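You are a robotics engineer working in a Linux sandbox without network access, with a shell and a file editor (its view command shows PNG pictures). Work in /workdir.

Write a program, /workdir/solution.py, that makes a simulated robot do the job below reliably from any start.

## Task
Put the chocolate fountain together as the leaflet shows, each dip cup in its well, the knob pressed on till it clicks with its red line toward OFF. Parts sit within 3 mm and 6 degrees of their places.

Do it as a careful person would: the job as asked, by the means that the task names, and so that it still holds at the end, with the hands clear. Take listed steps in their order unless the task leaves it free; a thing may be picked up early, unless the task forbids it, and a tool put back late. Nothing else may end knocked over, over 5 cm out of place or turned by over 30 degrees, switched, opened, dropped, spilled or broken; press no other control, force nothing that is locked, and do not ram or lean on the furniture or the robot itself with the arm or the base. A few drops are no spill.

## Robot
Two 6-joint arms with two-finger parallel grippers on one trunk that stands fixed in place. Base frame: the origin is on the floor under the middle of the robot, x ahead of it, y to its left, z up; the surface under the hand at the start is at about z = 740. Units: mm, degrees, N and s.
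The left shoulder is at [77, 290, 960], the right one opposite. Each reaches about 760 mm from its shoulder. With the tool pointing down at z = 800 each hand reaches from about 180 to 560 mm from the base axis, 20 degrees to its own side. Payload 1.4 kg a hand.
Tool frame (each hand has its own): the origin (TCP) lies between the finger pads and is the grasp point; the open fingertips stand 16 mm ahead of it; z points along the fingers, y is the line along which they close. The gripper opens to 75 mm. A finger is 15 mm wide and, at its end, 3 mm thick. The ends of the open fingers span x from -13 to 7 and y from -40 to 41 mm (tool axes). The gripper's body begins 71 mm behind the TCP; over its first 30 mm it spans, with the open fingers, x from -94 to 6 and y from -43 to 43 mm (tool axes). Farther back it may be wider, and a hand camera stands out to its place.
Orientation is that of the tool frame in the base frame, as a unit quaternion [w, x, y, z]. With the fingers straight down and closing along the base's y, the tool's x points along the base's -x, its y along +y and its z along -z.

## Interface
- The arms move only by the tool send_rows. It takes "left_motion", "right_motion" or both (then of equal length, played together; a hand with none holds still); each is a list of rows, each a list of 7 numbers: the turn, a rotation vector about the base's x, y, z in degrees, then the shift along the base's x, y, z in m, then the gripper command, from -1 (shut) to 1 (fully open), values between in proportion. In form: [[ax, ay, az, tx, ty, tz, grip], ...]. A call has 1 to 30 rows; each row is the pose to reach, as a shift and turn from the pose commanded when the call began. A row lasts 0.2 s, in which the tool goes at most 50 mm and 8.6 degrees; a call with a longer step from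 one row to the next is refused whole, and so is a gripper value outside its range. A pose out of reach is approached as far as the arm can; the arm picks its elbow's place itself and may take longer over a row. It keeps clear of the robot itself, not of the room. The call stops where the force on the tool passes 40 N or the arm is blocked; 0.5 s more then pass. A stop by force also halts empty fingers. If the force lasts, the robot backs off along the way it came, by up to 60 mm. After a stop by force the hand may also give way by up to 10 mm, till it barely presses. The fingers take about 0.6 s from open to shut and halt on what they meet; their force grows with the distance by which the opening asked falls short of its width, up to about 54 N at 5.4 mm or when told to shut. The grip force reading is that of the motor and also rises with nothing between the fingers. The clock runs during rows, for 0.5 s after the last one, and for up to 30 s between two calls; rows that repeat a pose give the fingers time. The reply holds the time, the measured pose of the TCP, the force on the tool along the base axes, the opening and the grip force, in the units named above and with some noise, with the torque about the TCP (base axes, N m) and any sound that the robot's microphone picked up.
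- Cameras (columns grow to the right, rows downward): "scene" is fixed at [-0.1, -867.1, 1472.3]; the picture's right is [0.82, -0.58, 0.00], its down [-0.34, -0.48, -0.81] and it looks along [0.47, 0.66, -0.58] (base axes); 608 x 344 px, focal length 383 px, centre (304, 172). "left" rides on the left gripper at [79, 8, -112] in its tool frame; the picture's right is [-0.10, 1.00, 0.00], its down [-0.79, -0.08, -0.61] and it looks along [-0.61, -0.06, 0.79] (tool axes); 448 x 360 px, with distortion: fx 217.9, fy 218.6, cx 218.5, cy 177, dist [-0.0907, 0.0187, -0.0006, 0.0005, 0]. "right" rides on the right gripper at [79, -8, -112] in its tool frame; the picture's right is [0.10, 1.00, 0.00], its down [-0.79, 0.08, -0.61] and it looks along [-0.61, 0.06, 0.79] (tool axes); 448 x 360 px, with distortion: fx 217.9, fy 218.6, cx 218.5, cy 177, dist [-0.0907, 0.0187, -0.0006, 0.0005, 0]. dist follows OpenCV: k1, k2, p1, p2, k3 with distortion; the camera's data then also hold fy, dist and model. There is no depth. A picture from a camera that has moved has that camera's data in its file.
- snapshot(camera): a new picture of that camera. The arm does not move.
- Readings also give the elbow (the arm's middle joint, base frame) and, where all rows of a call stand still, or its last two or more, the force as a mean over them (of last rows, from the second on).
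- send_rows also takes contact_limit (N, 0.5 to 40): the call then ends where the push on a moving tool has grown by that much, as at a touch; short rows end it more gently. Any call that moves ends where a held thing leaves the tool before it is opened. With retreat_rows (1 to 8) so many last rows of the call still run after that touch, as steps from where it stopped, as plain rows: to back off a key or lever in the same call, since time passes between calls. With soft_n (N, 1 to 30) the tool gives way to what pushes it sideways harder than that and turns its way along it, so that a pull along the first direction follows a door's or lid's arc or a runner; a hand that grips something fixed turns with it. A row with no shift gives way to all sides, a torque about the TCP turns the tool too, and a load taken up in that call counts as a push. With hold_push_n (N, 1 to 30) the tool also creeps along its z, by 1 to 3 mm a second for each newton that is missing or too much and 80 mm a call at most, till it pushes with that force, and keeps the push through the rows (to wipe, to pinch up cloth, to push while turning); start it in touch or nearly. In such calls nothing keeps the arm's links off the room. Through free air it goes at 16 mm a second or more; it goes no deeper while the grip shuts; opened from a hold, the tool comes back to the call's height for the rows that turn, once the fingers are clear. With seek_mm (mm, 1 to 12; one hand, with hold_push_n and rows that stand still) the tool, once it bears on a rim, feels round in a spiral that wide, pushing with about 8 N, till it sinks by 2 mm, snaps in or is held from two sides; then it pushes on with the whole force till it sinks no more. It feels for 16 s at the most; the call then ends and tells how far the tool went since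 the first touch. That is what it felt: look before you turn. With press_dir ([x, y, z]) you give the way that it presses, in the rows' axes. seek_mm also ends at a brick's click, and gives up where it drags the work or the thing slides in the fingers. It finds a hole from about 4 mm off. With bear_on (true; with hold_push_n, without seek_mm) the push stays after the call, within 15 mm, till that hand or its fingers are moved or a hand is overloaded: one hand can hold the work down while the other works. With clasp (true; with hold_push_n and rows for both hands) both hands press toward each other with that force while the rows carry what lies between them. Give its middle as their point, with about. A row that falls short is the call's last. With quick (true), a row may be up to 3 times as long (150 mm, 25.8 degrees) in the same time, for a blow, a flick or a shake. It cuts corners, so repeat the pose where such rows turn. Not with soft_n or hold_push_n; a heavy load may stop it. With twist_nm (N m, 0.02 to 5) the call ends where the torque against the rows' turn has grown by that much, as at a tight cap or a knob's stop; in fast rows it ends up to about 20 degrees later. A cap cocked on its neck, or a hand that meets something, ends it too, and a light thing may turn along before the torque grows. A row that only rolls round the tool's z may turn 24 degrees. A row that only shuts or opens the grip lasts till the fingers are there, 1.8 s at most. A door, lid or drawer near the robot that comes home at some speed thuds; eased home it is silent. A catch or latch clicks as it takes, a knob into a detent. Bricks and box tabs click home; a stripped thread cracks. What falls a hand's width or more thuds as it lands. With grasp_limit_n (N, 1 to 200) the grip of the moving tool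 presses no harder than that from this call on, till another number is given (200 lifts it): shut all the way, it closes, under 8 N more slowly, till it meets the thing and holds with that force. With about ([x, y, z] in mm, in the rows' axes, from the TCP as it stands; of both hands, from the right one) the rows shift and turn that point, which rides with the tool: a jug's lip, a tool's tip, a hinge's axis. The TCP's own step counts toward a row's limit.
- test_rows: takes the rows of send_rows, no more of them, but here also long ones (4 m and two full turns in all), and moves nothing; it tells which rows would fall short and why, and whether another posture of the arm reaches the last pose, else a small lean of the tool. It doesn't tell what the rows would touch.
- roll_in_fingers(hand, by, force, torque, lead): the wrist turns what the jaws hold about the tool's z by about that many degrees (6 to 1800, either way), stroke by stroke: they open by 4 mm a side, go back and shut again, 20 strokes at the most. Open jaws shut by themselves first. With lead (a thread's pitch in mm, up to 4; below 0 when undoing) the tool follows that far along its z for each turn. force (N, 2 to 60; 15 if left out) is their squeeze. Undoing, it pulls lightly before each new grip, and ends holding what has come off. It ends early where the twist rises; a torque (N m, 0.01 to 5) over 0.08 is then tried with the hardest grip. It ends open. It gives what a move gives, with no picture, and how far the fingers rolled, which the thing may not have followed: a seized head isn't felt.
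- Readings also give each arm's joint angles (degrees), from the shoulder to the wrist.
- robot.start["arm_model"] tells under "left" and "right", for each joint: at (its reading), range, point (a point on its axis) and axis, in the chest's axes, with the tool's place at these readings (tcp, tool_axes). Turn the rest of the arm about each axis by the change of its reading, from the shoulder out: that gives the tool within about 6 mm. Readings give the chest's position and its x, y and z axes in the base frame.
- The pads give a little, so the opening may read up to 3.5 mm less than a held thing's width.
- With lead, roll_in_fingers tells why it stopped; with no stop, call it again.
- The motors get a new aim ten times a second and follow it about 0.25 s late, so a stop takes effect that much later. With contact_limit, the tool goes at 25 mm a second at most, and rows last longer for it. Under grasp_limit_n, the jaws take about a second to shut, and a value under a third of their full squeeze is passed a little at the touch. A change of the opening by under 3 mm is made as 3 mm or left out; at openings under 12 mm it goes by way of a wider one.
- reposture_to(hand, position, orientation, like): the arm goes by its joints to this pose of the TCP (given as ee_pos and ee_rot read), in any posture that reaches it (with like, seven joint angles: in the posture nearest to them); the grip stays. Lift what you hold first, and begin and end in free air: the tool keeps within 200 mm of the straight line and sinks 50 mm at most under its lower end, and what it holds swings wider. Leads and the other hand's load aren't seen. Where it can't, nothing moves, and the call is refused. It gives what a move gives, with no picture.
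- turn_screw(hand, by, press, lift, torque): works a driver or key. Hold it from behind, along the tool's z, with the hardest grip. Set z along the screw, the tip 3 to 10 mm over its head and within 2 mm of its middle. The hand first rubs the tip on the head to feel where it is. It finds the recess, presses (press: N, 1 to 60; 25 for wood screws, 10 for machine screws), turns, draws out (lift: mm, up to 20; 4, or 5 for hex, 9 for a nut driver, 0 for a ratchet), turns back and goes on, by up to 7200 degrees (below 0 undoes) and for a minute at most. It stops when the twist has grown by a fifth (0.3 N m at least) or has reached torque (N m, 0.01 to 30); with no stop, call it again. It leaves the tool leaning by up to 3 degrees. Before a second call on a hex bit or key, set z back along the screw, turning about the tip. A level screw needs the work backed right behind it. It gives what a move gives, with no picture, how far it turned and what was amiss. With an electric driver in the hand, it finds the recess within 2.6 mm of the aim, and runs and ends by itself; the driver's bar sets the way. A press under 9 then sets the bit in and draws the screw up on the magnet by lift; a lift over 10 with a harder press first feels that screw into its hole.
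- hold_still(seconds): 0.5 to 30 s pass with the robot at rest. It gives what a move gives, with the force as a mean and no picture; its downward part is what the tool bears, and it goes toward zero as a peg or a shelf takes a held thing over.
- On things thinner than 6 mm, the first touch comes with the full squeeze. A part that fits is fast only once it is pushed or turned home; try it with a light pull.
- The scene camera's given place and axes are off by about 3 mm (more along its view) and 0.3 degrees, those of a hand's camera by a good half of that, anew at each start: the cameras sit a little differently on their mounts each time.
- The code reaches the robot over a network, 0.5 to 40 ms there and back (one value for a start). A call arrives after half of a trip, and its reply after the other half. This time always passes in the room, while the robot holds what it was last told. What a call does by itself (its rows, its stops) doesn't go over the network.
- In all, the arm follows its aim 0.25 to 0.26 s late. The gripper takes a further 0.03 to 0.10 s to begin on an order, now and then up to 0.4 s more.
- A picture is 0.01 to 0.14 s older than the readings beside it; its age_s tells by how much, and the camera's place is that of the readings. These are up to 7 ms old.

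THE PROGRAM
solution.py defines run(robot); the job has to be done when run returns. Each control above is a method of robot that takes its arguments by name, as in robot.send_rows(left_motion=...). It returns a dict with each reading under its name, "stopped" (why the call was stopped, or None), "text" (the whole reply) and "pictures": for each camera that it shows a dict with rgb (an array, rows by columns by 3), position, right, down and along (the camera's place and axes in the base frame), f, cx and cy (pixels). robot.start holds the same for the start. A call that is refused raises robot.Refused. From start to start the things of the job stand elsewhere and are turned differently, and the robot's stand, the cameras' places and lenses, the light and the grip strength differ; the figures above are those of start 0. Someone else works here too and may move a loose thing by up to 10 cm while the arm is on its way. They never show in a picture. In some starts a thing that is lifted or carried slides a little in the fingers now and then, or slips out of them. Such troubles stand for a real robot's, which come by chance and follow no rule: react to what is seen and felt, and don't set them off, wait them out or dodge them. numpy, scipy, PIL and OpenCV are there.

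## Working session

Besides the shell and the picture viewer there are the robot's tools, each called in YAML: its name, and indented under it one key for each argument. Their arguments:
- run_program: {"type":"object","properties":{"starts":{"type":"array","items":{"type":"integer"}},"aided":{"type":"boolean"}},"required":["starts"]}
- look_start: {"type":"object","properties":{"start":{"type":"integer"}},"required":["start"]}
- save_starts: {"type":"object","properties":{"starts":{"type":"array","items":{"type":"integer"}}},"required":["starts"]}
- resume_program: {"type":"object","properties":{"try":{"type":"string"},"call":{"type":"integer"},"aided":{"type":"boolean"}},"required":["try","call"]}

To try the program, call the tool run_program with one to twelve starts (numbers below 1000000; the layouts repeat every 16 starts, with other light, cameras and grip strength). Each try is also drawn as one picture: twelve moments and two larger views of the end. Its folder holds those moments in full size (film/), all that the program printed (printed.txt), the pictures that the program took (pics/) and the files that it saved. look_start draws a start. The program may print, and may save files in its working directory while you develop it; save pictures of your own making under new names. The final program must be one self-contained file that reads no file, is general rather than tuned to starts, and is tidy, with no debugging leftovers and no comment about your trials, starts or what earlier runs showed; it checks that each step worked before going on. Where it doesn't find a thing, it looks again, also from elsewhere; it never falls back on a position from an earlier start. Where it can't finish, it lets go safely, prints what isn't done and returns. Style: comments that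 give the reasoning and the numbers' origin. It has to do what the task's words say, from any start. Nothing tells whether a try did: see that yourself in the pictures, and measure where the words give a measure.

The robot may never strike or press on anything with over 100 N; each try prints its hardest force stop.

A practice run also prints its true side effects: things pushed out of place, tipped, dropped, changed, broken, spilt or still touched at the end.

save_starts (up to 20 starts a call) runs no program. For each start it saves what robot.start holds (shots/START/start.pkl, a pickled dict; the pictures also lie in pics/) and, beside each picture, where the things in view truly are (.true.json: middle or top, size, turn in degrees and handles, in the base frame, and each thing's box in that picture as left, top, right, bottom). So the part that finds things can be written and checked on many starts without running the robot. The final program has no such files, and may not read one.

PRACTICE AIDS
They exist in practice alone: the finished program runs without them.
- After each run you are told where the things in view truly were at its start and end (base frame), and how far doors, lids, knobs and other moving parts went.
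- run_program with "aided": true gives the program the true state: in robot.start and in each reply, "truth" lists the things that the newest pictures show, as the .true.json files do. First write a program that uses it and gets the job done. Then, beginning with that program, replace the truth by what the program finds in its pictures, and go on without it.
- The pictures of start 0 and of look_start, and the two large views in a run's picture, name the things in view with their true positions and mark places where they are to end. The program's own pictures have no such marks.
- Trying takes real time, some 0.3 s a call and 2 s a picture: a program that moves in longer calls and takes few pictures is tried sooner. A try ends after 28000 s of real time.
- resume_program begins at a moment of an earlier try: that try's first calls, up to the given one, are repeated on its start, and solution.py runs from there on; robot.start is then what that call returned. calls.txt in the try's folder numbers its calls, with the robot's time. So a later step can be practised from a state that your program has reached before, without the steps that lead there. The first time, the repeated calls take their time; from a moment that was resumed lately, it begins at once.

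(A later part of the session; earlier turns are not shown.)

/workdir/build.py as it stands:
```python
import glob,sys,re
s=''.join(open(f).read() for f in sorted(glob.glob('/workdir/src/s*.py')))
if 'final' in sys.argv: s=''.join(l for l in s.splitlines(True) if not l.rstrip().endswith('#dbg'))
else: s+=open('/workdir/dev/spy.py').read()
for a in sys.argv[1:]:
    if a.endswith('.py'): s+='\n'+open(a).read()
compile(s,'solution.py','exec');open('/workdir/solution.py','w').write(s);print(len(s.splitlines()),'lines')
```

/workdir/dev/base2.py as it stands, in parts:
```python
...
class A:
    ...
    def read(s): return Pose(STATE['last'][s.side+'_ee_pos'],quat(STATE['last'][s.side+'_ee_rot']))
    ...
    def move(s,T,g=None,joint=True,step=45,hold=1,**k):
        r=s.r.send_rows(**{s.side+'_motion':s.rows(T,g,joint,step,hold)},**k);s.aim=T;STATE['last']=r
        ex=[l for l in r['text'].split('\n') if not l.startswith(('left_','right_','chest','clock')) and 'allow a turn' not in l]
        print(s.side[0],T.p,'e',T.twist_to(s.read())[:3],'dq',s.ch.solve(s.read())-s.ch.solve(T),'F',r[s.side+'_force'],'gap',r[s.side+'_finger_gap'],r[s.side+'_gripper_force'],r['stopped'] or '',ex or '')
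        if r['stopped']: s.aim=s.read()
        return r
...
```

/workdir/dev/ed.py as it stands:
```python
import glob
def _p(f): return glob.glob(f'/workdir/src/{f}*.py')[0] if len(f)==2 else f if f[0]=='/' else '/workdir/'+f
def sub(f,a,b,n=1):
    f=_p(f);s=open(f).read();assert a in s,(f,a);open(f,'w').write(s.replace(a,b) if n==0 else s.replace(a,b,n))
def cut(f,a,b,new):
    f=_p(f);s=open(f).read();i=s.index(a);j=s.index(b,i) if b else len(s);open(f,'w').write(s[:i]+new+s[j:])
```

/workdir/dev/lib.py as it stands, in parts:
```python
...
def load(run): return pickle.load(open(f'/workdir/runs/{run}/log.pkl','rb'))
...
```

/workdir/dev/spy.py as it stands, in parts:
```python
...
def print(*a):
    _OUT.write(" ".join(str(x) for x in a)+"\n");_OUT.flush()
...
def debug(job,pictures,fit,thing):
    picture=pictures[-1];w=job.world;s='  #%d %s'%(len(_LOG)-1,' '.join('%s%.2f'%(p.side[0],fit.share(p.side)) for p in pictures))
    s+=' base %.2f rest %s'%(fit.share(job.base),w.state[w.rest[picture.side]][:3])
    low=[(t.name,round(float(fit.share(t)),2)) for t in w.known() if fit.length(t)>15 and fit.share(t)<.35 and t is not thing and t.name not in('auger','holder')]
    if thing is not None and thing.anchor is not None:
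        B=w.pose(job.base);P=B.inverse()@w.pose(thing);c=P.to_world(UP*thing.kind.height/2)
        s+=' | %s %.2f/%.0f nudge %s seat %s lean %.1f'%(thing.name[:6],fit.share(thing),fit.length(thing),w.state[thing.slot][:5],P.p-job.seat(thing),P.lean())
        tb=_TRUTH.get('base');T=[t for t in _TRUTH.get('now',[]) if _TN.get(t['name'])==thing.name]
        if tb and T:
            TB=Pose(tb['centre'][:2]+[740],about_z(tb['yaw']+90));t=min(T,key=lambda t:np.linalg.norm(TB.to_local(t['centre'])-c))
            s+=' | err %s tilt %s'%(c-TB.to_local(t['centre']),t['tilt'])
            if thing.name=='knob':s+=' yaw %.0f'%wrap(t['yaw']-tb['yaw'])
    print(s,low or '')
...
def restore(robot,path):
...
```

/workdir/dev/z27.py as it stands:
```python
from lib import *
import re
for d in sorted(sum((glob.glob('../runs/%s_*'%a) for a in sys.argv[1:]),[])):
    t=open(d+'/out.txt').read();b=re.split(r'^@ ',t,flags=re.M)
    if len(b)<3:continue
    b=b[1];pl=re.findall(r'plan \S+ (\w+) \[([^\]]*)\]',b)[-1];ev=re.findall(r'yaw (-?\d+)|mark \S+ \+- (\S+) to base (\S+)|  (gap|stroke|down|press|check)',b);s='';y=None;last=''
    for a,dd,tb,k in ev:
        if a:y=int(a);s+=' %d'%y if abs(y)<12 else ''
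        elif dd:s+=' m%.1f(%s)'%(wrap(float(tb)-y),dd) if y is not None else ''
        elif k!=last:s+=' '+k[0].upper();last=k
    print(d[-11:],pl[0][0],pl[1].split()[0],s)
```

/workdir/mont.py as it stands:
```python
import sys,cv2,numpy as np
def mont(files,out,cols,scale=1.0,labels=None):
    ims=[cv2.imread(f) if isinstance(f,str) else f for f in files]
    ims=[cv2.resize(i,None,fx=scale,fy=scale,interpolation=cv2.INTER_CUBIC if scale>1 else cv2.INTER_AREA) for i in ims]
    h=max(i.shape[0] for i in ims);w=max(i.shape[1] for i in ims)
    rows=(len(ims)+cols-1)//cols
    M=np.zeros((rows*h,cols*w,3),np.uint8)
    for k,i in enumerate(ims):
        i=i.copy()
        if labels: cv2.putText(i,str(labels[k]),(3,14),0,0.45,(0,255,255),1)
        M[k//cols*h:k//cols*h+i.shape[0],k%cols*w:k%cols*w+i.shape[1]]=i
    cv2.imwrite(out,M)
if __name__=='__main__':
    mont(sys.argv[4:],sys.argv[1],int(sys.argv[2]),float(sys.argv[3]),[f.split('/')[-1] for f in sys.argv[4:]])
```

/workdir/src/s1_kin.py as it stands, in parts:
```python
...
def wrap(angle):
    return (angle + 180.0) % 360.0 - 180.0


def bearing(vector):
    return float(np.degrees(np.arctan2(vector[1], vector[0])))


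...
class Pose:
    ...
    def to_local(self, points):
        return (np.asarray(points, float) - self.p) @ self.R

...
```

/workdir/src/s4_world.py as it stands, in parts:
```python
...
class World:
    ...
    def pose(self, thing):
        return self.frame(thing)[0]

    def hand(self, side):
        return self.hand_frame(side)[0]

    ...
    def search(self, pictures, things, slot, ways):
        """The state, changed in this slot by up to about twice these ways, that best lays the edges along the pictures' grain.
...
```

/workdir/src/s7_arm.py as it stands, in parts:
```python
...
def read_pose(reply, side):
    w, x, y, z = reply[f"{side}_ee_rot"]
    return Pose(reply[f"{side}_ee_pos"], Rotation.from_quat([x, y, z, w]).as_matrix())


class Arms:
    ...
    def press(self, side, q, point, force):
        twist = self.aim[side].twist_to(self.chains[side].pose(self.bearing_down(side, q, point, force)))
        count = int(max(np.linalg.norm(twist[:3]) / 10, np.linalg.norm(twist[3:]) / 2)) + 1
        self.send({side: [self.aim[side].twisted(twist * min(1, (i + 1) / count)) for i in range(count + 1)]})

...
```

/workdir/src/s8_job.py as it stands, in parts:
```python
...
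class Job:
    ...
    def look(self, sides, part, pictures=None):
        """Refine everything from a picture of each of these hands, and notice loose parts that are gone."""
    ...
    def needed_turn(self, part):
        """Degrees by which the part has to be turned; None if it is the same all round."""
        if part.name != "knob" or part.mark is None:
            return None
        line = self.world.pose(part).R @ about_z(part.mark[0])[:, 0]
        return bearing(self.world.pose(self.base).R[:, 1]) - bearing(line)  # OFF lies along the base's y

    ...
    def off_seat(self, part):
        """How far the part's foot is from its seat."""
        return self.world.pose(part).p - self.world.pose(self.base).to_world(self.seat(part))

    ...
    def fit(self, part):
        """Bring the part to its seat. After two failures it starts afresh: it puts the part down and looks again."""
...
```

```bash
cd /workdir; cat src/s2_shapes.py | sed -n 95,182p; sed -n '/^@ 11/,/^@ 12/p' runs/037_start77/out.txt | cut -c1-200
```

```text
    def distance(self, points):
        return (cdist(points, self.centres) - self.radii).min(1)


def line_points(start, end, spacing):
    count = max(2, int(np.linalg.norm(end - start) / spacing))
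    step = (end - start) / count
    return start + (np.arange(count)[:, None] + 0.5) * step, np.tile(step, (count, 1))


class Kind:
    """What a thing looks like, and how it is held: by this width, at this height, with the hand so tilted.

    Tilts are the least, the best and the most. At about 25 degrees the camera has its best
    view of a held part and its seat; at 10 a push goes straight through the soft wrist.
    """

    def __init__(self, colour, solids, width=None, grip_height=None, tilts=(0, 25, 65)):
        self.colour, self.solids = colour, solids
        self.width, self.grip_height, self.tilts = width, grip_height, tilts
        points = np.vstack([solid.pose.to_world(line[0]) for solid in solids
                            for line in solid.edges(np.array([1e4, 0, 0]))])
        self.radius, self.height = np.hypot(*points[:, :2].T).max(), points[:, 2].max()


# The sizes (mm) were measured in close pictures from the hand cameras.
SPIGOT = 8.0                          # each part of the tower sinks this far over the one below
PLATE = (170.0, 320.0, 26.0)          # base frame of the fountain: x points away from the knob
HOUSING_X, HOUSING_TOP = 18.0, 74.0
SHAFT_X = -66.2
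WELLS = {"teal cup": (40.0, 118.2), "pink cup": (-40.0, 118.2),    # the leaflet's FROM ABOVE
         "purple cup": (40.0, -118.2), "yellow cup": (-40.0, -118.2)}
IN_HOLDER = (0.0, 0.0, 8.0)           # where the auger's foot stands in its holder
LEAFLET_LEAN = 27.0
COUNTER_Z = 1088.0                    # the underside of the kitchen counter, which is 42 mm thick
RED_LINE_Z = 17.6                     # over the knob's foot


def tube(height, *below, radius=21.0):
    """The tower's tube, with its spigot on top and these corners under its shoulder."""
    shoulder = height - SPIGOT
    return Lathe([(12.2, 0, 0), (12.2, height, 1), (16.4, height - 0.2, 1), (16.4, shoulder, 1),
                  (radius, shoulder, 1), *below])


def tier(radius):
    return Kind("pale", [tube(32, (21, 10.7, 1), (radius, 1.6, 1), (radius, 0, 0))], 42, 21)


def cup(colour):
    section = [(0, 3, 0), (19, 3, 0), (22.3, 46, 0), (23.2, 47, 1), (24.25, 46, 0), (20.8, 1.2, 1)]
    return Kind(colour, [Lathe(section)], 48, 36)


KINDS = {
    "base": Kind("dark", [
        Block(PLATE),
        Lathe([(12, 50, 0), (12, HOUSING_TOP, 1), (16.6, HOUSING_TOP, 1), (16.6, 66, 1), (49.6, 66, 1),
               (56.5, 53.5, 1), (56.5, 36.6, 1), (56.5, 26, 0)], (HOUSING_X, 0, 0)),
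        Lathe([(0, 36, 0), (3, 36, 0), (3, 26, 0)], (SHAFT_X, 0, 0)),
        *[Lathe([(22.4, PLATE[2], 1)], (x, y, 0)) for x, y in WELLS.values()]]),
    "leaflet": Kind("pale", [Block((1, 420, 297), Pose([0, 0, 0], turn([0, LEAFLET_LEAN, 0])))]),
    "holder": Kind("wood", [Block((80, 80, 8)), Block((44, 44, 52), Pose([0, 0, 8]))]),
    "knob": Kind("pale", [Lathe([(0, 17.4, 0), (9.6, 17.4, 1), (10.9, 15.2, 1), (11.4, 0, 1)])], 22, 13, (0, 10, 65)),
    "basin": Kind("pale", [tube(58, (21, 2.6, 1)),
                           Lathe([(21, 2, 0), (54, 2, 0), (71.1, 33, 1), (75.5, 33, 1), (56, 0, 0)])],
                  42, 44),
    "long sleeve": Kind("dark", [tube(44, (20.7, 0, 1), radius=20.7)], 42, 24),
    "short sleeve": Kind("pale", [tube(30, (21, 0, 1))], 42, 16),
    "large tier": tier(56), "medium tier": tier(46), "small tier": tier(36),
    "crown": Kind("dark", [Lathe([(6.5, 13, 0), (6.5, 16, 1), (18, 16, 1), (25, 26, 1), (27, 26, 1),
                                  (26.5, 15, 1), (21, 15, 0), (21, 0, 1)])], 54, 21),
    "auger": Kind("pale", [Lathe([(0, 233, 0), (6, 233, 1), (6, 5, 0), (10.4, 5, 1), (10.4, 0, 0)]),
                           Balls(np.array([(0, 0, z, 12) for z in range(15, 195, 10)]))],  # its thin flights
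                  12, 224, (60, 70, 90)),
    **{name: cup(name.split()[0]) for name in WELLS},
}


def finger_points(gap, side):
    """Points on one finger, a wedge, in the tool frame; its outline is from the other hand's camera."""
    points = []
    for z in (16, 8, 0, -10, -20, -30, -40, -51, -62):
        back, thickness = (np.interp(-z, (-16, 0, 40, 62), values) for values in ((-3, -13, -55, -94), (3, 6, 19, 27)))
        points += [(x, side * (gap / 2 + y), z) for x in np.linspace(7, back, int((39 - back) / 16))
                   for y in (0, thickness)]
    return np.array(points)
@ 11 call 292
small tier 444.7
  direct 17.5 take [3808.8    5.1] leave [ 8.7 10.1]
  plan 17.5 right [47.3 12.8 36.2] None
  sightings [(array([-5. ,  1.4,  0. ]), np.float64(0.78))]
  jump? right 0.68 -> 0.80 of 674 [ 0.5 -2.   0.1  0.3 -0.   0.5]
  JUMP
  #295 r0.80 base 0.78 rest [ 0.5 -2.1  0.3] | small  0.87/128 nudge [ 1.1 -2.4  0.   0.   0. ] seat [ -57.  -391.7 -244. ] lean 0.0 | err [-4.  -2.7  0. ] tilt 0 
  settle 1 [-0.4  1.5  1.9] [-0.   0.3 -0.1]
  jump? right 0.66 -> 0.76 of 520 [ 1.5 -0.9  0.5  0.4 -0.   0.3]
  JUMP
  jump? base 0.73 -> 0.71 of 92 [ 2.  -2.6 -0.  -0.   0.  -1.7]
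  #297 r0.76 base 0.73 rest [ 1.9 -1.7  1. ] | small  0.80/122 nudge [ 1.2 -2.5  0.   0.   0. ] seat [ -56.8 -391.8 -244. ] lean 0.0 | err [-3.8 -2.8  0. ] tilt 0 
  gap 41.0 54.8
  local [-0.5  0.3  0.3] [-0.7  0.  -0.7]
  jump? base 0.74 -> 0.75 of 101 [-1.6 -2.1 -0.  -0.   0.  -0.6]
  #300 r0.76 base 0.74 rest [ 0.8 -0.7  1.1] | small  0.80/104 nudge [ 1.   0.3  0.4  0.2 -1.1] seat [ -59.7 -391.4 -222. ] lean 0.2 | err [-2.8 -1.8  1. ] tilt 1 
STOP stopped in row 8 (right hand): the held thing left the tool; the commanded pose is now the measured one []
  UNABLE the arm was stopped on its way
  DROPPED from [ 408.5 -335.7  971. ] [([391.0, -343.0, 756.0], 0)]
small tier 465.3
  MISSING ['small tier']
small  1.21
  direct 17.9 take [3631.4    5.1] leave [ 8.9 10.3]
  plan 17.9 right [47.5 20.7 36.2] None
  sightings []
  #324 r0.80 base 0.78 rest [-0.3 -0.4  0.4] | small  0.86/127 nudge [-1.3  0.1  0.   0.   0. ] seat [ -69. -390. -244.] lean 0.0 | err [-1.9 -0.5  0. ] tilt 0 
  settle 1 [-0.9 -0.8  0.9] [0.  0.2 0.2]
  jump? right 0.74 -> 0.77 of 459 [ 0.3  0.7  1.4 -0.1  0.   0.1]
  jump? base 0.69 -> 0.71 of 109 [-1.4  0.8  0.  -0.  -0.  -0.1]
  #326 r0.74 base 0.69 rest [0.3 0.5 0.9] | small  0.71/121 nudge [-1.3 -0.4  0.   0.   0. ] seat [ -68.9 -390.5 -244. ] lean 0.0 | err [-1.8 -1.   0. ] tilt 0 
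  gap 40.6 55.1
  local [-0.5 -1.5 -0.5] [-0.7 -0.  -0.7]
STOP stopped in row 4 (right hand): the held thing left the tool; the commanded pose is now the measured one []
  UNABLE the arm was stopped on its way
  DROPPED from [ 396.3 -332.4  765. ] [([388.0, -346.0, 756.0], 0)]
small tier 506.1
  MISSING ['small tier']
small  0.82
  direct 17.9 take [3645.     5.1] leave [ 9.1 10.3]
  plan 17.9 right [47.5 21.4 36.2] None
  sightings []
  #351 r0.82 base 0.81 rest [-0.3 -0.7  0.2] | small  0.86/127 nudge [-1.3 -1.2  0.   0.   0. ] seat [ -71.7 -393.3 -244. ] lean 0.0 | err [-2.2 -0.3  0. ] tilt 0 
  settle 1 [ 0.1  0.4 -0.3] [-0.   0.2  0.1]
  jump? base 0.70 -> 0.67 of 108 [-0.6  1.7  0.   0.  -0.  -0.3]
  #353 r0.78 base 0.70 rest [ 0.2 -0.5  0.6] | small  0.83/121 nudge [-1.4 -1.4  0.   0.   0. ] seat [ -71.8 -393.5 -244. ] lean 0.0 | err [-2.2 -0.6  0. ] tilt 0 
  gap 40.5 54.7
  local [-0.5  0.5 -2. ] [-0.7 -0.  -0.7]
  jump? small tier 0.74 -> 0.74 of 101 [ 0.3  0.1 -0.  -0.   0.  -0. ]
  #356 r0.79 base 0.82 rest [ 0.8 -0.4  0.7] | small  0.74/101 nudge [ 1.6  0.6  0.3  0.4 -1.3] seat [ -75.1 -393.6 -222.7] lean 0.7 | err [-1.3 -2.2 -0.7] tilt 1 
STOP stopped in row 6 (right hand): the held thing left the tool; the commanded pose is now the measured one []
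  UNABLE the arm was stopped on its way
  DROPPED from [ 388.3 -336.6  901.7] [([393.0, -401.0, 756.0], 0)]
small tier 550.3
  MISSING ['small tier']
small  0.73
  direct 17.6 take [1000000.        5.1] leave [ 8.9 10.3]
  plan 17.6 right [47.3  5.2 36.2] None
  sightings []
  #380 r0.78 base 0.82 rest [-0.3 -0.2  0.2] | small  0.87/125 nudge [-1.5 -1.   0.   0.   0. ] seat [ -57.2 -447.6 -244. ] lean 0.0 | err [-2.2 -1.4  0. ] tilt 0 
  settle 1 [-0.3 -0.4  0.3] [0.  0.1 0. ]
  #382 r0.78 base 0.76 rest [ 0.2 -0.6  0.8] | small  0.87/123 nudge [-1.5 -0.9  0.   0.   0. ] seat [ -57.3 -447.5 -244. ] lean 0.0 | err [-2.2 -1.3  0. ] tilt 0 
  gap 37.9 55.0
  local [ 0.4  1.7 -1.2] [-0.7  0.  -0.7]
  #385 r0.79 base 0.84 rest [ 0.6 -0.7  0.6] | small  0.79/99 nudge [ 2.   0.4  0.7  0.4 -0.9] seat [ -58.5 -449.6 -221.2] lean 0.7 | err [-3.5 -2.6  0.8] tilt 1 
  jump? small tier 0.75 -> 0.74 of 98 [ 2.   0.2 -0.4  0.2 -0.5  0. ]
  #388 r0.84 base 0.00 rest [ 0.  -2.   0.4] | small  0.75/98 nudge [ 2.7  0.6  0.3  0.6 -0.5] seat [ 1.7 -3.8 15.4] lean 1.7 | err [-1.7 -1.2  0.4] tilt 1 
  jump? small tier 0.73 -> 0.71 of 98 [ 1.6  0.1 -0.3  0.1 -0.6  0. ]
  #390 r0.84 base 0.00 rest [ 0.2 -1.6  0.4] | small  0.73/98 nudge [ 3.4  0.7  0.2  0.6 -0.8] seat [ 1.  -1.8  6.9] lean 0.5 | err [-1.5 -0.2 -0.1] tilt 1 
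  jump? small tier 0.75 -> 0.72 of 99 [ 1.   0.1 -0.2  0.1 -0.5  0. ]
  #392 r0.84 base 0.00 rest [ 0.2 -1.5  0.4] | small  0.75/99 nudge [ 3.9  0.7  0.2  0.7 -1.1] seat [ 0.2 -1.6  7.2] lean 0.2 | err [-1.4  0.1  0.2] tilt 1 
  jump? small tier 0.75 -> 0.75 of 99 [ 0.4  0.  -0.1 -0.1 -0.   0. ]
  #394 r0.84 base 0.00 rest [-0.  -1.1  0.3] | small  0.75/99 nudge [ 4.3  0.8  0.1  0.7 -1.4] seat [-0.9 -1.5  8.4] lean 0.1 | err [-1.5  0.3  0.4] tilt 1 
  dip [0. 0.] [-1.2  0.1 11.3] [ 0.3 -0.5  0.5] [1.3, 0.0, 0.0]
  #398 r0.86 base 0.00 rest [ 0.4 -1.1  0.4] | small  0.76/98 nudge [ 4.5  0.8  0.   0.7 -1.4] seat [ 0.5 -0.5  0.2] lean 0.4 | err [-0.9  0.1  0.2] tilt 0 
  down [ 0.5 -0.6  0.2] [3.4, 2.5, 1.2]
  check 0.85 [-0.4 -1.2  0.5] 0.4
  #401 r0.87 base 0.00 rest [0.3 0.  0.4] | small  0.83/126 nudge [-0.2 -0.5  0.  -0.   0. ] seat [ 0.2 -0.5  0. ] lean 0.0 | err [-1.2  0.1  0. ] tilt 0 
@ 12 call 401
```

```bash
cd /workdir/dev; export OMP_NUM_THREADS=1 OPENBLAS_NUM_THREADS=1; python3 z27.py 031 032 033 034 035 036 2>&1 | sed -E 's/ m-?[0-9.]+\([0-9.]+\)//g' | awk '{n=$1; sub(/.*start/,"",n); print n%16, $0}' | sort -n | cut -c1-110
```

```text
0 035_start64 r 22.  G -3 -2 S -1 D P -2 C -2
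1 035_start65 l 14.9  G -1 -1 S -1 D P -1 C -1
2 033_start34 r 30.9  G -1 -1 S -1 D P -3 C -3
2 036_start66 r 29.9  G -2 -1 -1 S 0 D P -1 C -1
3 035_start67 r 27.8  G 0 0 S 0 D P 0 C 0
3 036_start67 r 27.8  G 0 1 1 1 S 5 1 1 1 D P 1 C 1
4 035_start68 r 22.3  G 1 1 S 1 D P 1 C 1
5 033_start37 r 21.8  G -1 -1 S -1 D P -1 C -1
5 036_start69 r 22.1  G -1 0 S 0 D P 1 C 1
6 033_start38 l 43.3  G -1 0 S 0 D P 2 C 2
6 036_start70 l 43.5  G 4 5 S 6 D P 7 C 7
7 035_start71 r 21.3  G -5 5 4 S 4 D P 3 C 3
8 036_start72 l 22.1  -7 -7 G -6 -1 0 S 0 D P -1 C -1
9 036_start73 l 26.7  G -1 -1 S 3 -1 -1 -1 D P -1 C -1
10 033_start42 r 21.6  2 2 G 2 -1 0 S 0 D P 0 C 0
10 036_start74 r 22.1  2 2 G 2 -1 -1 S 0 D P 0 C 0
11 033_start43 l 0.  G 1 1 S 5 1 1 1 1 1 1 1 1 D P 0 C 0
11 035_start43 l 0.  G 0 1 S 1 D P 0 C 0
12 033_start44 r 32.2  G 0 0 S 0 D P -1 C -1
12 036_start76 r 32.4  G 0 0 S 0 D P -1 C -1
13 033_start45 l 0.1  G -1 0 S 0 D P -1 C -1
14 035_start46 l 22.  G -7 1 S 1 D P 1 C 1
15 033_start47 r 21.6  G -1 -1 S 1 D P 1 C 1
15 035_start47 r 21.9  G 0 0 S 2 D P 2 C 2
```

```bash
cd /workdir/dev; export OMP_NUM_THREADS=1 OPENBLAS_NUM_THREADS=1; cat lib.py | head -30; cat rp.py; cat > z28.py <<'EOF'
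from lib import *
d=glob.glob('../runs/%s'%sys.argv[1])[0];L=pickle.load(open(d+'/calls.pkl','rb'))
for i in range(int(sys.argv[2]),int(sys.argv[3])):
    n,k,r=L[i]
    s='%d %s'%(i,n[:4])
    if 'left_ee_pos' in r:
        P=read_pose(r,'left');s+=' %s y-bearing %.1f y-z %.1f tilt %.1f q %s'%(P.p,bearing(P.R[:,1]),np.degrees(P.R[2,1]),np.degrees(np.arccos(-P.R[2,2])),np.array(r['left_joint angles']))
    for t in r.get('truth') or []:
        if t['name']=='control knob' and n=='snapshot':s+=' knob %s %s'%(t['centre'],t['yaw'])
    print(s)
EOF
python3 z28.py 037_start38 27 54; python3 z28.py 037_start86 50 62
```

```text
import sys,pickle,glob,json,time
sys.path.insert(0,'/workdir')
from mont import mont
for _f in sorted(glob.glob('/workdir/src/s*.py')): exec(compile(open(_f).read(),_f,'exec'))
np.set_printoptions(precision=2,suppress=True,linewidth=200)
def load(run): return pickle.load(open(f'/workdir/runs/{run}/log.pkl','rb'))
def runname(s): return ('008' if s<28 else '009')+f'_start{s}'
def quat(q): return Rotation.from_quat([q[1],q[2],q[3],q[0]]).as_matrix()
def campose(pic):
    u,_,v=np.linalg.svd(np.array([pic['right'],pic['down'],pic['along']],float).T);return Pose(pic['position'],u@v)
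def reading(r,side): return Pose(r[side+'_ee_pos'],quat(r[side+'_ee_rot']))
TN={'fountain base':'base','fountain basin':'basin','long tower sleeve':'long sleeve','short tower sleeve':'short sleeve','large fountain tier':'large tier','medium fountain tier':'medium tier','small fountain tier':'small tier','fountain auger':'auger','fountain crown':'crown','control knob':'knob','fountain leaflet':'leaflet','auger holder':'holder',**{c+' dip cup':c+' cup' for c in('pink','teal','yellow','purple')}}
NAMES=list(KINDS)+['short sleeve']
CH={'left':Chain([60,300,960]),'right':Chain([60,-300,960])}
def setup(L):
    mounts={}
    for e in L:
        if e['cam']!='scene' and e['cam'] not in mounts: mounts[e['cam']]=reading(e['read'],e['cam']).inverse()@campose(e['pic'])
    w=World(CH,mounts,NAMES);pics=[]
    for e in L:
        if e['cam']=='scene':continue
        s=e['cam'];q=CH[s].solve(campose(e['pic'])@mounts[s].inverse());p=Picture(e['pic'],s,q,e['read'][s+'_finger_gap'],mounts[s]);p.tag=e['tag'];pics.append(p)
    return w,pics
def truths(L):
    T=[]
    for e in L:
        for t in e['truth'] or []:
            n=TN.get(t['name'])
            if n is None: continue
            if not any(a==n and np.hypot(*(np.array(t['centre'])-b['centre'])[:2])<30 for a,b in T): T.append((n,t))
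from lib import *
import io,contextlib
from PIL import Image
_TN=TN
class Run:
    def __init__(s,name):
        s.dir=f'/workdir/runs/{name}';s.L=pickle.load(open(s.dir+'/calls.pkl','rb'))
        F=[f for f in sorted(glob.glob(s.dir+'/pics/*.png'),key=lambda f:int(f.split('/')[-1].split('_')[0])) if not f.split('/')[-1].startswith('000')]
        s.F=dict(zip([i for i,c in enumerate(s.L) if c[0]=='snapshot'],F));s.start=s.L[0][2];s.i=0
        s.mounts={sd:Pose(*p) for sd,p in s.start['mounts'].items()} if 'mounts' in s.start else {sd:read_pose(s.start,sd).inverse()@camera_pose(s.start['pictures'][sd]) for sd in SIDES}
    def data(s,i):
        sd=s.L[i][1]['camera'];d=dict(s.L[i][2]['pictures'][sd]);d['rgb']=np.array(Image.open(s.F[i]).convert('RGB'));return sd,d
    def last(s,i):
        while s.L[i][0]=='snapshot':i-=1
        return s.L[i][2]
    def picture(s,i):
        sd,d=s.data(i);p=Picture(d,sd,CH[sd].solve(camera_pose(d)@s.mounts[sd].inverse()),s.last(i)[sd+'_finger_gap'],s.mounts[sd]);p.call=i;return p
    def truth(s,i): return s.L[i][2].get('truth') or []
    def survey(s): return [s.picture(i) for i in sorted(s.F)[:12]]
    def truths(s,upto=19): return truths([{'truth':c[2].get('truth')} for c in s.L[:upto]])
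    def replay(s,cb=None,upto=1e9):
        w=World(CH,s.mounts,("base","holder","leaflet")+STEPS);by={int(t.slot[0]):t for t in w.things}
        def pic(i):
            p=s.picture(i);o=opposite(p.side);p.blank_hand(w.hand(o).inverse()@w.camera(p),s.last(i)[o+'_finger_gap']);return p
        def dec(a):
            if isinstance(a,list):return [dec(x) for x in a]
            if isinstance(a,tuple) and a and isinstance(a[0],str):
                return by[a[1]] if a[0]=='T' else pic(a[1]) if a[0]=='P' else tuple(dec(a[1])) if a[0]=='U' else Pose(a[1],a[2])
            return a
        for n,i,a,k in pickle.load(open(s.dir+'/events.pkl','rb')):
            if i>upto:break
            if n=='state':w.state,w.spread,w.q,w.looked=a[0].copy(),a[1].astype(float),dict(a[2]),dict(a[3]);continue
            if n=='q':w.q=dict(a);continue
            a=dec(a)
            with contextlib.redirect_stdout(io.StringIO()):r=getattr(w,n)(*a,**{x:dec(y) for x,y in k.items()})
            for p in a[0] if n=='track' and cb else ():cb(w,p,r)
        return w
def tiles(name,calls,out='../v/a.png',cols=3,sc=2,scale=.6,crop=None):
    R=Run(name);o=[]
    def cb(w,p,r):
        if p.call in calls:
            im=draw(w,p,sc);o.append(im if crop is None else im[crop[1]*sc:crop[3]*sc,crop[0]*sc:crop[2]*sc])
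    R.replay(cb,max(calls));mont(o,out,cols,scale,sorted(calls))
if __name__=='__main__':
    tiles(sys.argv[1],[int(a) for a in sys.argv[2:]])
27 send [ 384.3 -149.5  763.2] y-bearing -11.0 y-z -3.7 tilt 42.8 q [ 46.8  60.7   0.   68.4  24.8  54.7 -44.2]
28 send [ 385.5 -150.5  763.3] y-bearing -10.7 y-z -3.6 tilt 43.0 q [ 46.8  60.6   0.   68.6  24.2  54.7 -44. ]
29 send [ 384.7 -149.8  785.4] y-bearing -10.8 y-z -4.0 tilt 42.9 q [ 46.8  58.5   0.   67.3  28.2  54.6 -44. ]
30 snap knob [386.0, -154.0, 770.0] -3.0
31 send [620.5  -1.3 878.7] y-bearing 85.4 y-z -2.4 tilt 42.8 q [ 31.   66.    0.   33.4  40.4 105.9  21.4]
32 send [627.8  -6.2 813.5] y-bearing 85.3 y-z -2.5 tilt 43.0 q [ 31.   71.1   0.   38.2  30.2 105.9  21.5]
33 snap knob [626.0, -7.0, 800.0] 93.0
34 send [630.7  -2.  806.8] y-bearing 86.0 y-z -2.3 tilt 43.6 q [ 30.7  71.    0.   40.2  27.8 106.4  21.5]
35 snap knob [629.0, -3.0, 793.0] 94.0
36 send [629.4  -2.9 803.3] y-bearing 85.8 y-z -2.7 tilt 43.6 q [ 30.8  70.8   0.   41.5  26.7 106.2  21.6]
37 snap knob [629.0, -2.0, 789.0] 94.0
38 send [631.6   1.  805.3] y-bearing 86.2 y-z -2.6 tilt 42.9 q [ 30.2  71.6   0.   39.   29.1 105.7  21.5]
39 send [628.4   1.5 798. ] y-bearing 85.9 y-z -2.2 tilt 42.4 q [ 30.4  71.6   0.   40.4  28.2 105.9  21.4]
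40 send [626.9  -3.  798.2] y-bearing 90.4 y-z -1.5 tilt 42.6 q [ 31.6  74.4   0.   34.5  32.6 109.9  25.5]
41 send [629.2  -0.9 798.7] y-bearing 81.4 y-z -2.7 tilt 42.4 q [ 29.8  70.6   0.   42.4  26.  102.1  17.7]
42 send [627.   -4.6 797.9] y-bearing 86.0 y-z -1.5 tilt 42.4 q [ 31.2  73.    0.   37.6  29.9 106.9  21.7]
43 send [630.2  -2.9 790.8] y-bearing 89.4 y-z -2.5 tilt 42.0 q [ 31.   76.1   0.   32.5  32.8 108.1  25. ]
44 send [630.2  -3.5 789.6] y-bearing 86.3 y-z -2.5 tilt 43.6 q [ 30.9  72.4   0.   41.2  25.5 106.7  22. ]
45 snap knob [629.0, -3.0, 777.0] 94.0
46 send [628.3  -2.4 786.7] y-bearing 86.1 y-z -2.4 tilt 43.2 q [ 30.8  72.1   0.   42.3  25.  106.4  21.8]
47 send [625.9  -2.  784.6] y-bearing 86.0 y-z -2.0 tilt 42.5 q [ 30.9  72.5   0.   41.7  26.  106.3  21.7]
48 send [623.8  -0.9 779.6] y-bearing 86.0 y-z -1.8 tilt 42.0 q [ 30.9  72.7   0.   42.   26.1 106.3  21.7]
49 send [629.7  -3.2 787.8] y-bearing 86.1 y-z -2.7 tilt 43.7 q [ 30.8  72.    0.   42.7  24.2 106.4  21.8]
50 snap knob [629.0, -3.0, 775.0] 95.0
51 send [626.   -2.3 785. ] y-bearing 86.1 y-z -2.1 tilt 42.7 q [ 30.9  72.4   0.   41.9  25.8 106.5  21.8]
52 send [584.9   4.7 861. ] y-bearing 86.1 y-z -1.6 tilt 42.4 q [ 32.7  54.2   0.   59.4  27.2 107.9  23. ]
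53 snap knob [629.0, -2.0, 775.0] 96.0
50 send [629.9  -3.  801.2] y-bearing 92.5 y-z -2.0 tilt 43.3 q [ 31.7  75.8   0.   31.3  34.4 111.5  27.5]
51 send [627.9  -5.5 800.5] y-bearing 85.5 y-z -1.4 tilt 43.9 q [ 31.4  71.2   0.   41.3  26.5 107.3  20.9]
52 send [631.   -2.6 799.3] y-bearing 88.6 y-z -2.3 tilt 43.7 q [ 31.1  72.8   0.   38.1  28.8 108.5  23.8]
53 send [629.7  -4.5 793.8] y-bearing 88.9 y-z -2.8 tilt 45.2 q [ 31.5  71.2   0.   43.5  23.7 109.2  24.1]
54 snap knob [629.0, -2.0, 777.0] 94.0
55 send [628.6  -4.  789.8] y-bearing 88.9 y-z -2.7 tilt 44.6 q [ 31.4  71.5   0.   43.4  23.9 109.   24.2]
56 send [626.5  -2.5 786.9] y-bearing 88.7 y-z -2.3 tilt 43.8 q [ 31.4  71.9   0.   42.9  24.9 108.7  24.1]
57 send [623.8  -2.3 782. ] y-bearing 88.7 y-z -2.2 tilt 43.4 q [ 31.5  71.7   0.   44.3  24.1 108.8  24.2]
58 send [630.4  -4.8 791.5] y-bearing 89.1 y-z -3.6 tilt 45.0 q [ 31.3  71.3   0.   43.7  23.2 108.5  24.7]
59 snap knob [629.0, -3.0, 775.0] 96.0
60 send [628.8  -3.8 790. ] y-bearing 89.2 y-z -3.2 tilt 44.4 q [ 31.3  71.4   0.   43.6  23.9 108.5  24.7]
61 send [586.6   0.5 866.7] y-bearing 89.0 y-z -3.2 tilt 44.3 q [ 33.2  53.6   0.   60.2  25.8 109.7  26.1]
```

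```bash
cd /workdir/dev; export OMP_NUM_THREADS=1 OPENBLAS_NUM_THREADS=1; cat e12.py; cat > z29.py <<'EOF'
from lib import *
import re
for d in sorted(sum((glob.glob('../runs/%s_*'%a) for a in sys.argv[1:]),[]),key=lambda d:int(d.split('start')[1])%16):
    try:L=pickle.load(open(d+'/calls.pkl','rb'))
    except:continue
    t=open(d+'/out.txt').read();b=re.split(r'^@ ',t,flags=re.M)
    if len(b)<3:continue
    b=b[1];pl=re.findall(r'plan \S+ (\w+) \[([^\]]*)\]',b)[-1];side=pl[0]
    m=re.search(r'\[(\d+)\] \{.heard.: .snap',b)
    if not m:continue
    i=int(m.group(1));q=L[i][2][side+'_joint angles']
    ys=re.findall(r'yaw (-?\d+)',b[:b.index('  press')]);ye=re.findall(r'yaw (-?\d+)',b)
    print(int(d.split('start')[1])%16,d[-11:],side[0],pl[1].split()[0],'j5 %.0f j6 %.0f'%(q[5]-90,q[6]),'before',ys[-1],'end',ye[-1],'change',int(ye[-1])-int(ys[-1]),re.findall(r'press (\d+)',b)[-1])
EOF
python3 z29.py 033 035 036 037
```

```text
def _run(robot):
    job=restore(robot,'/workdir/runs/020_start3/ck12.pkl')
    for part in job.parts[12:]:
        checkpoint(job,part);job.fit(part)
    for side in SIDES: job.rest(side)
0 035_start64 r 22. j5 12 j6 29 before -1 end -2 change -1 20
0 037_start80 r 22.1 j5 15 j6 40 before 0 end 0 change 0 20
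1 035_start65 l 14.9 j5 11 j6 58 before -1 end -1 change 0 20
1 037_start81 l 17.5 j5 13 j6 61 before 0 end -1 change -1 20
2 033_start34 r 30.9 j5 19 j6 40 before -1 end -3 change -2 20
2 036_start66 r 29.9 j5 18 j6 39 before 0 end -1 change -1 20
3 035_start67 r 27.8 j5 20 j6 50 before 0 end 0 change 0 14
3 036_start67 r 27.8 j5 21 j6 53 before 1 end 1 change 0 14
4 035_start68 r 22.3 j5 19 j6 57 before 1 end 1 change 0 14
5 033_start37 r 21.8 j5 15 j6 35 before -1 end -1 change 0 14
5 036_start69 r 22.1 j5 14 j6 34 before 0 end 1 change 1 14
6 033_start38 l 43.3 j5 16 j6 22 before 0 end 2 change 2 20
6 036_start70 l 43.5 j5 17 j6 23 before 6 end 7 change 1 20
6 037_start70 l 43.5 j5 16 j6 21 before 2 end 3 change 1 14
6 037_start38 l 43.5 j5 16 j6 22 before 3 end 5 change 2 20
6 037_start86 l 43.8 j5 19 j6 24 before 3 end 5 change 2 20
7 035_start71 r 21.3 j5 12 j6 33 before 4 end 3 change -1 20
8 036_start72 l 22.1 j5 12 j6 27 before 0 end -1 change -1 14
9 036_start73 l 26.7 j5 13 j6 38 before -1 end -1 change 0 14
10 033_start42 r 21.6 j5 11 j6 32 before 0 end 0 change 0 20
10 036_start74 r 22.1 j5 12 j6 34 before 0 end 0 change 0 20
11 033_start43 l 0. j5 -3 j6 -98 before 1 end 0 change -1 14
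11 035_start43 l 0. j5 -2 j6 -94 before 1 end 0 change -1 14
12 033_start44 r 32.2 j5 -12 j6 -20 before 0 end -1 change -1 14
12 036_start76 r 32.4 j5 -13 j6 -22 before 0 end -1 change -1 20
13 033_start45 l 0.1 j5 -2 j6 -94 before 0 end -1 change -1 20
13 037_start77 l 0. j5 -2 j6 -94 before 0 end 0 change 0 26
14 035_start46 l 22. j5 13 j6 34 before 1 end 1 change 0 20
14 037_start78 l 22. j5 11 j6 30 before 1 end 0 change -1 14
15 033_start47 r 21.6 j5 7 j6 22 before 1 end 1 change 0 14
15 035_start47 r 21.9 j5 6 j6 19 before 2 end 2 change 0 20
15 037_start79 r 21.9 j5 7 j6 20 before 0 end 0 change 0 20
```

```bash
cd /workdir/dev; cat > /tmp/e2.py <<'EOF'
from ed import *
sub('/workdir/dev/spy.py','''s+=' yaw %.0f'%wrap(t['yaw']-tb['yaw'])''','''s+=' yaw %.0f'%wrap(t['yaw']-tb['yaw'])+(' est %.1f'%-wrap(job.needed_turn(thing)) if thing.mark else '')''')
EOF
PYTHONPATH=. python3 /tmp/e2.py
cat > e13.py <<'EOF'
def _find(robot):
    import glob
    p=np.array(robot.start['left_ee_pos'])
    best=min(glob.glob('/workdir/runs/03[5-9]_start*/calls.pkl'),key=lambda f:np.linalg.norm(np.array([c for c in pickle.load(open(f,'rb'))[:20] if 'left_ee_pos' in c[2]][-1][2]['left_ee_pos'])-p))
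    return os.path.dirname(best)
def press_knob(self, knob, move):
    arms, world, side = self.arms, self.world, move.side
    q, point = world.q[side], world.hand(side).to_local(world.pose(knob).p)
    for force in (5, 8, 14, 20, 26, 32):
        if not arms.clicked:
            arms.press(side, q, point, force)
            print("  press", force, self.off_seat(knob), arms.reply[side + "_force"])  #dbg
            self.look([side], knob)
    arms.press(side, world.q[side], point, 0.0)
    self.look([side], knob)
Job.press_knob=press_knob
def _run(robot):
    d=_find(robot);print(d)
    job=restore(robot,d+'/ck0.pkl')
    job.fit(job.parts[0])
EOF
cd ..; python3 build.py dev/e13.py
```

```text
2162 lines
```

resume_program:
  try: "037_start38"
  call: 19
  aided: true

```text
start 38: the program ran to its end; ended at 93 s after 40 calls; force stops 0; side effects: none; picture: runs/038_start38/film.png
truly, at the start (base frame, mm): fountain base middle [563.0, -4.0, 777.0], turned 91.0 degrees; fountain basin middle [493.0, 361.0, 769.0], turned 122.0 degrees; long tower sleeve middle [490.0, 210.0, 762.0], turned -94.0 degrees; large fountain tier middle [680.0, 279.0, 756.0], turned -180.0 degrees; short tower sleeve middle [424.0, 181.0, 755.0], turned 13.0 degrees; medium fountain tier middle [420.0, -258.0, 756.0], turned -90.0 degrees; short tower sleeve middle [424.0, -98.0, 755.0], turned 85.0 degrees; small fountain tier middle [461.0, -388.0, 756.0], turned -179.0 degrees; fountain auger middle [651.0, -392.0, 864.0], turned -88.0 degrees; fountain crown middle [349.0, 159.0, 753.0], turned -107.0 degrees; pink dip cup middle [561.0, -387.0, 763.0], turned -82.0 degrees; teal dip cup middle [456.0, -505.0, 763.0], turned -2.0 degrees; yellow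 dip cup middle [522.0, -267.0, 763.0], turned -126.0 degrees; purple dip cup middle [618.0, -229.0, 763.0], turned 104.0 degrees; control knob middle [389.0, -154.0, 749.0], turned -4.0 degrees; auger holder middle [651.0, -392.0, 770.0], turned -88.0 degrees
truly, at the end (base frame, mm): fountain base middle [563.0, -4.0, 777.0], turned 91.0 degrees; fountain basin middle [493.0, 361.0, 769.0], turned 122.0 degrees; long tower sleeve middle [490.0, 210.0, 762.0], turned -94.0 degrees; large fountain tier middle [680.0, 279.0, 756.0], turned -180.0 degrees; short tower sleeve middle [424.0, 181.0, 755.0], turned 13.0 degrees; medium fountain tier middle [420.0, -258.0, 756.0], turned -90.0 degrees; short tower sleeve middle [424.0, -98.0, 755.0], turned 85.0 degrees; small fountain tier middle [461.0, -388.0, 756.0], turned -179.0 degrees; fountain auger middle [651.0, -392.0, 864.0], turned -88.0 degrees; fountain crown middle [349.0, 159.0, 753.0], turned -107.0 degrees; pink dip cup middle [561.0, -387.0, 763.0], turned -82.0 degrees; teal dip cup middle [456.0, -505.0, 763.0], turned -2.0 degrees; yellow dip cup middle [522.0, -267.0, 763.0], turned -126.0 degrees; purple dip cup middle [618.0, -229.0, 763.0], turned 104.0 degrees; control knob middle [629.0, -2.0, 775.0], turned 95.0 degrees; fountain leaflet middle [795.0, -45.0, 873.0], turned -85.0 degrees
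```

```bash
cd /workdir; grep -v "jump?\|JUMP\|stroke\|line \[" runs/038_start38/out.txt | sed -E 's/nudge \[[^]]*\]//' | cut -c1-200; cd dev; python3 rp.py 037_start38 22 26 30 33 37 45 >/dev/null
```

```text
/workdir/runs/037_start38
knob 19.1
  direct 95.9 take [18.5 14.4] leave [101.5  95.6]
  plan 95.9 left [ 43.5 256.3  -5. ] None
  watch 27 [ 313.7 -107.3  791.6] [ 0.1 -0.6 -0.8] [0. 0. 1.]
  sightings [(array([-2.3, -0.3,  0. ]), np.float64(1.0))]
  #3 l0.93 base 0.00 rest [0.1 0.1 0.1] | knob 0.90/44  seat [244.3 147.7 -26.5] lean 0.0 | err [ 1.5  0.8 -0.3] tilt 0 yaw -95 est -98.7 
  mark 176.0 +- 0.9 to base -95.4
  sightings [(array([-1. , -5.9,  0. ]), np.float64(1.0))]
  #5 l0.85 base 0.94 rest [ 0.  -0.2  0.1] | knob 0.97/36  seat [245.1 148.6 -26.5] lean 0.0 | err [ 2.3  1.6 -0.3] tilt 0 yaw -95 est -96.0 
  mark 176.9 +- 2.6 to base -94.5
  settle 1 [0.9 0.3 1.2] [-0.2  0.1  0.2]
  #7 l0.76 base 0.75 rest [ 0.3  0.1 -0.3] | knob 0.85/24  seat [245.1 148.6 -26.5] lean 0.0 | err [ 2.3  1.7 -0.3] tilt 0 yaw -95 est -95.8 
  settle 1 [ 0.5  0.8 -0.6] [0.1 0.3 0.1]
  gap 20.8 56.1
  local [-0.2 -1.5  0.4] [-0.7  0.  -0.7]
  #11 l0.80 base 0.74 rest [0.6 0.1 0.1] | knob 0.73/23  seat [244.8 147.9  -2.7] lean 0.4 | err [1.9 0.9 0.5] tilt 0 yaw -94 est -95.6 
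  #14 l0.79 base 0.78 rest [ 0.4 -4.6 -1.2] | knob 0.71/12  seat [ 4.  6. 24.] lean 0.7 | err [-1.4  1.   0.2] tilt 0 yaw 1 est -0.3 
  #16 l0.67 base 0.65 rest [ 0.4 -4.4 -2.1] | knob 0.00/0  seat [ 1.6  0.8 15.3] lean 0.4 | err [-0.5  0.7  0.5] tilt 0 yaw 1 est 0.1 
  #25 l0.78 base 0.78 rest [-0.4 -2.3 -1.3] | knob 0.00/0  seat [-1.5 -0.2  2.7] lean 0.6 | err [-0.6  0.6 -0.1] tilt 1 yaw 1 est 0.1 
  down [1.5 0.3 2.7] [0.1, 0.1, -0.6]
  press 5 [ 0.   0.8 -0.7] [-1.3, 1.1, 3.6]
  #27 l0.74 base 0.74 rest [-2.  -3.  -2.2] | knob 0.00/0  seat [-0.4 -0.1  1.2] lean 0.3 | err [-0.6  0.7  0.4] tilt 0 yaw 2 est -0.0 
  press 8 [ 0.1  0.5 -0.4] [-0.3, -0.1, 6.1]
  #29 l0.74 base 0.74 rest [-2.8 -3.3 -2.1] | knob 0.00/0  seat [-0.4 -0.1  0.8] lean 0.1 | err [-0.6  0.8 -0. ] tilt 0 yaw 2 est -0.1 
  press 14 [-1.3  2.1 -1.9] [8.4, -5.6, 11.2]
  #31 l0.76 base 0.76 rest [-5.4 -5.  -2.6] | knob 0.00/0  seat [-0.3 -0.   0.6] lean 0.1 | err [-0.4  0.8 -0.2] tilt 0 yaw 2 est -0.2 
  press 20 [-2.7  0.5 -4.2] [0.3, -0.9, 17.7]
  #33 l0.76 base 0.76 rest [-10.3  -4.7  -3.7] | knob 0.00/0  seat [-0.3 -0.   0.4] lean 0.2 | err [-0.5  0.8 -0.4] tilt 0 yaw 2 est -0.2 
  [34] {'heard': 'snap'}
  press 26 [-0.9  1.3 -3.6] [4.1, -1.5, 22.6]
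  #35 l0.68 base 0.68 rest [-13.5  -5.5  -4.2] | knob 0.00/0  seat [-1.3  0.1 -0.2] lean 0.3 | err [-1.5  0.9  0. ] tilt 0 yaw 2 est 0.2 
  #37 l0.55 base 0.55 rest [-3.2 -1.6 -4.7] | knob 0.00/0  seat [-1.1  0.2  4. ] lean 3.0 | err [-1.  -0.3  4.2] tilt 0 yaw 3 est 0.6 
  check 0.65 [-0.7  0.8  3.1] 2.6
  #40 l0.89 base 0.87 rest [-0.9 -0.6 -1.3] | knob 0.00/0  seat [ 0. -0.  0.] lean 0.0 | err [-0.2  0.8  0.2] tilt 0 yaw 4 est 0.6 
```

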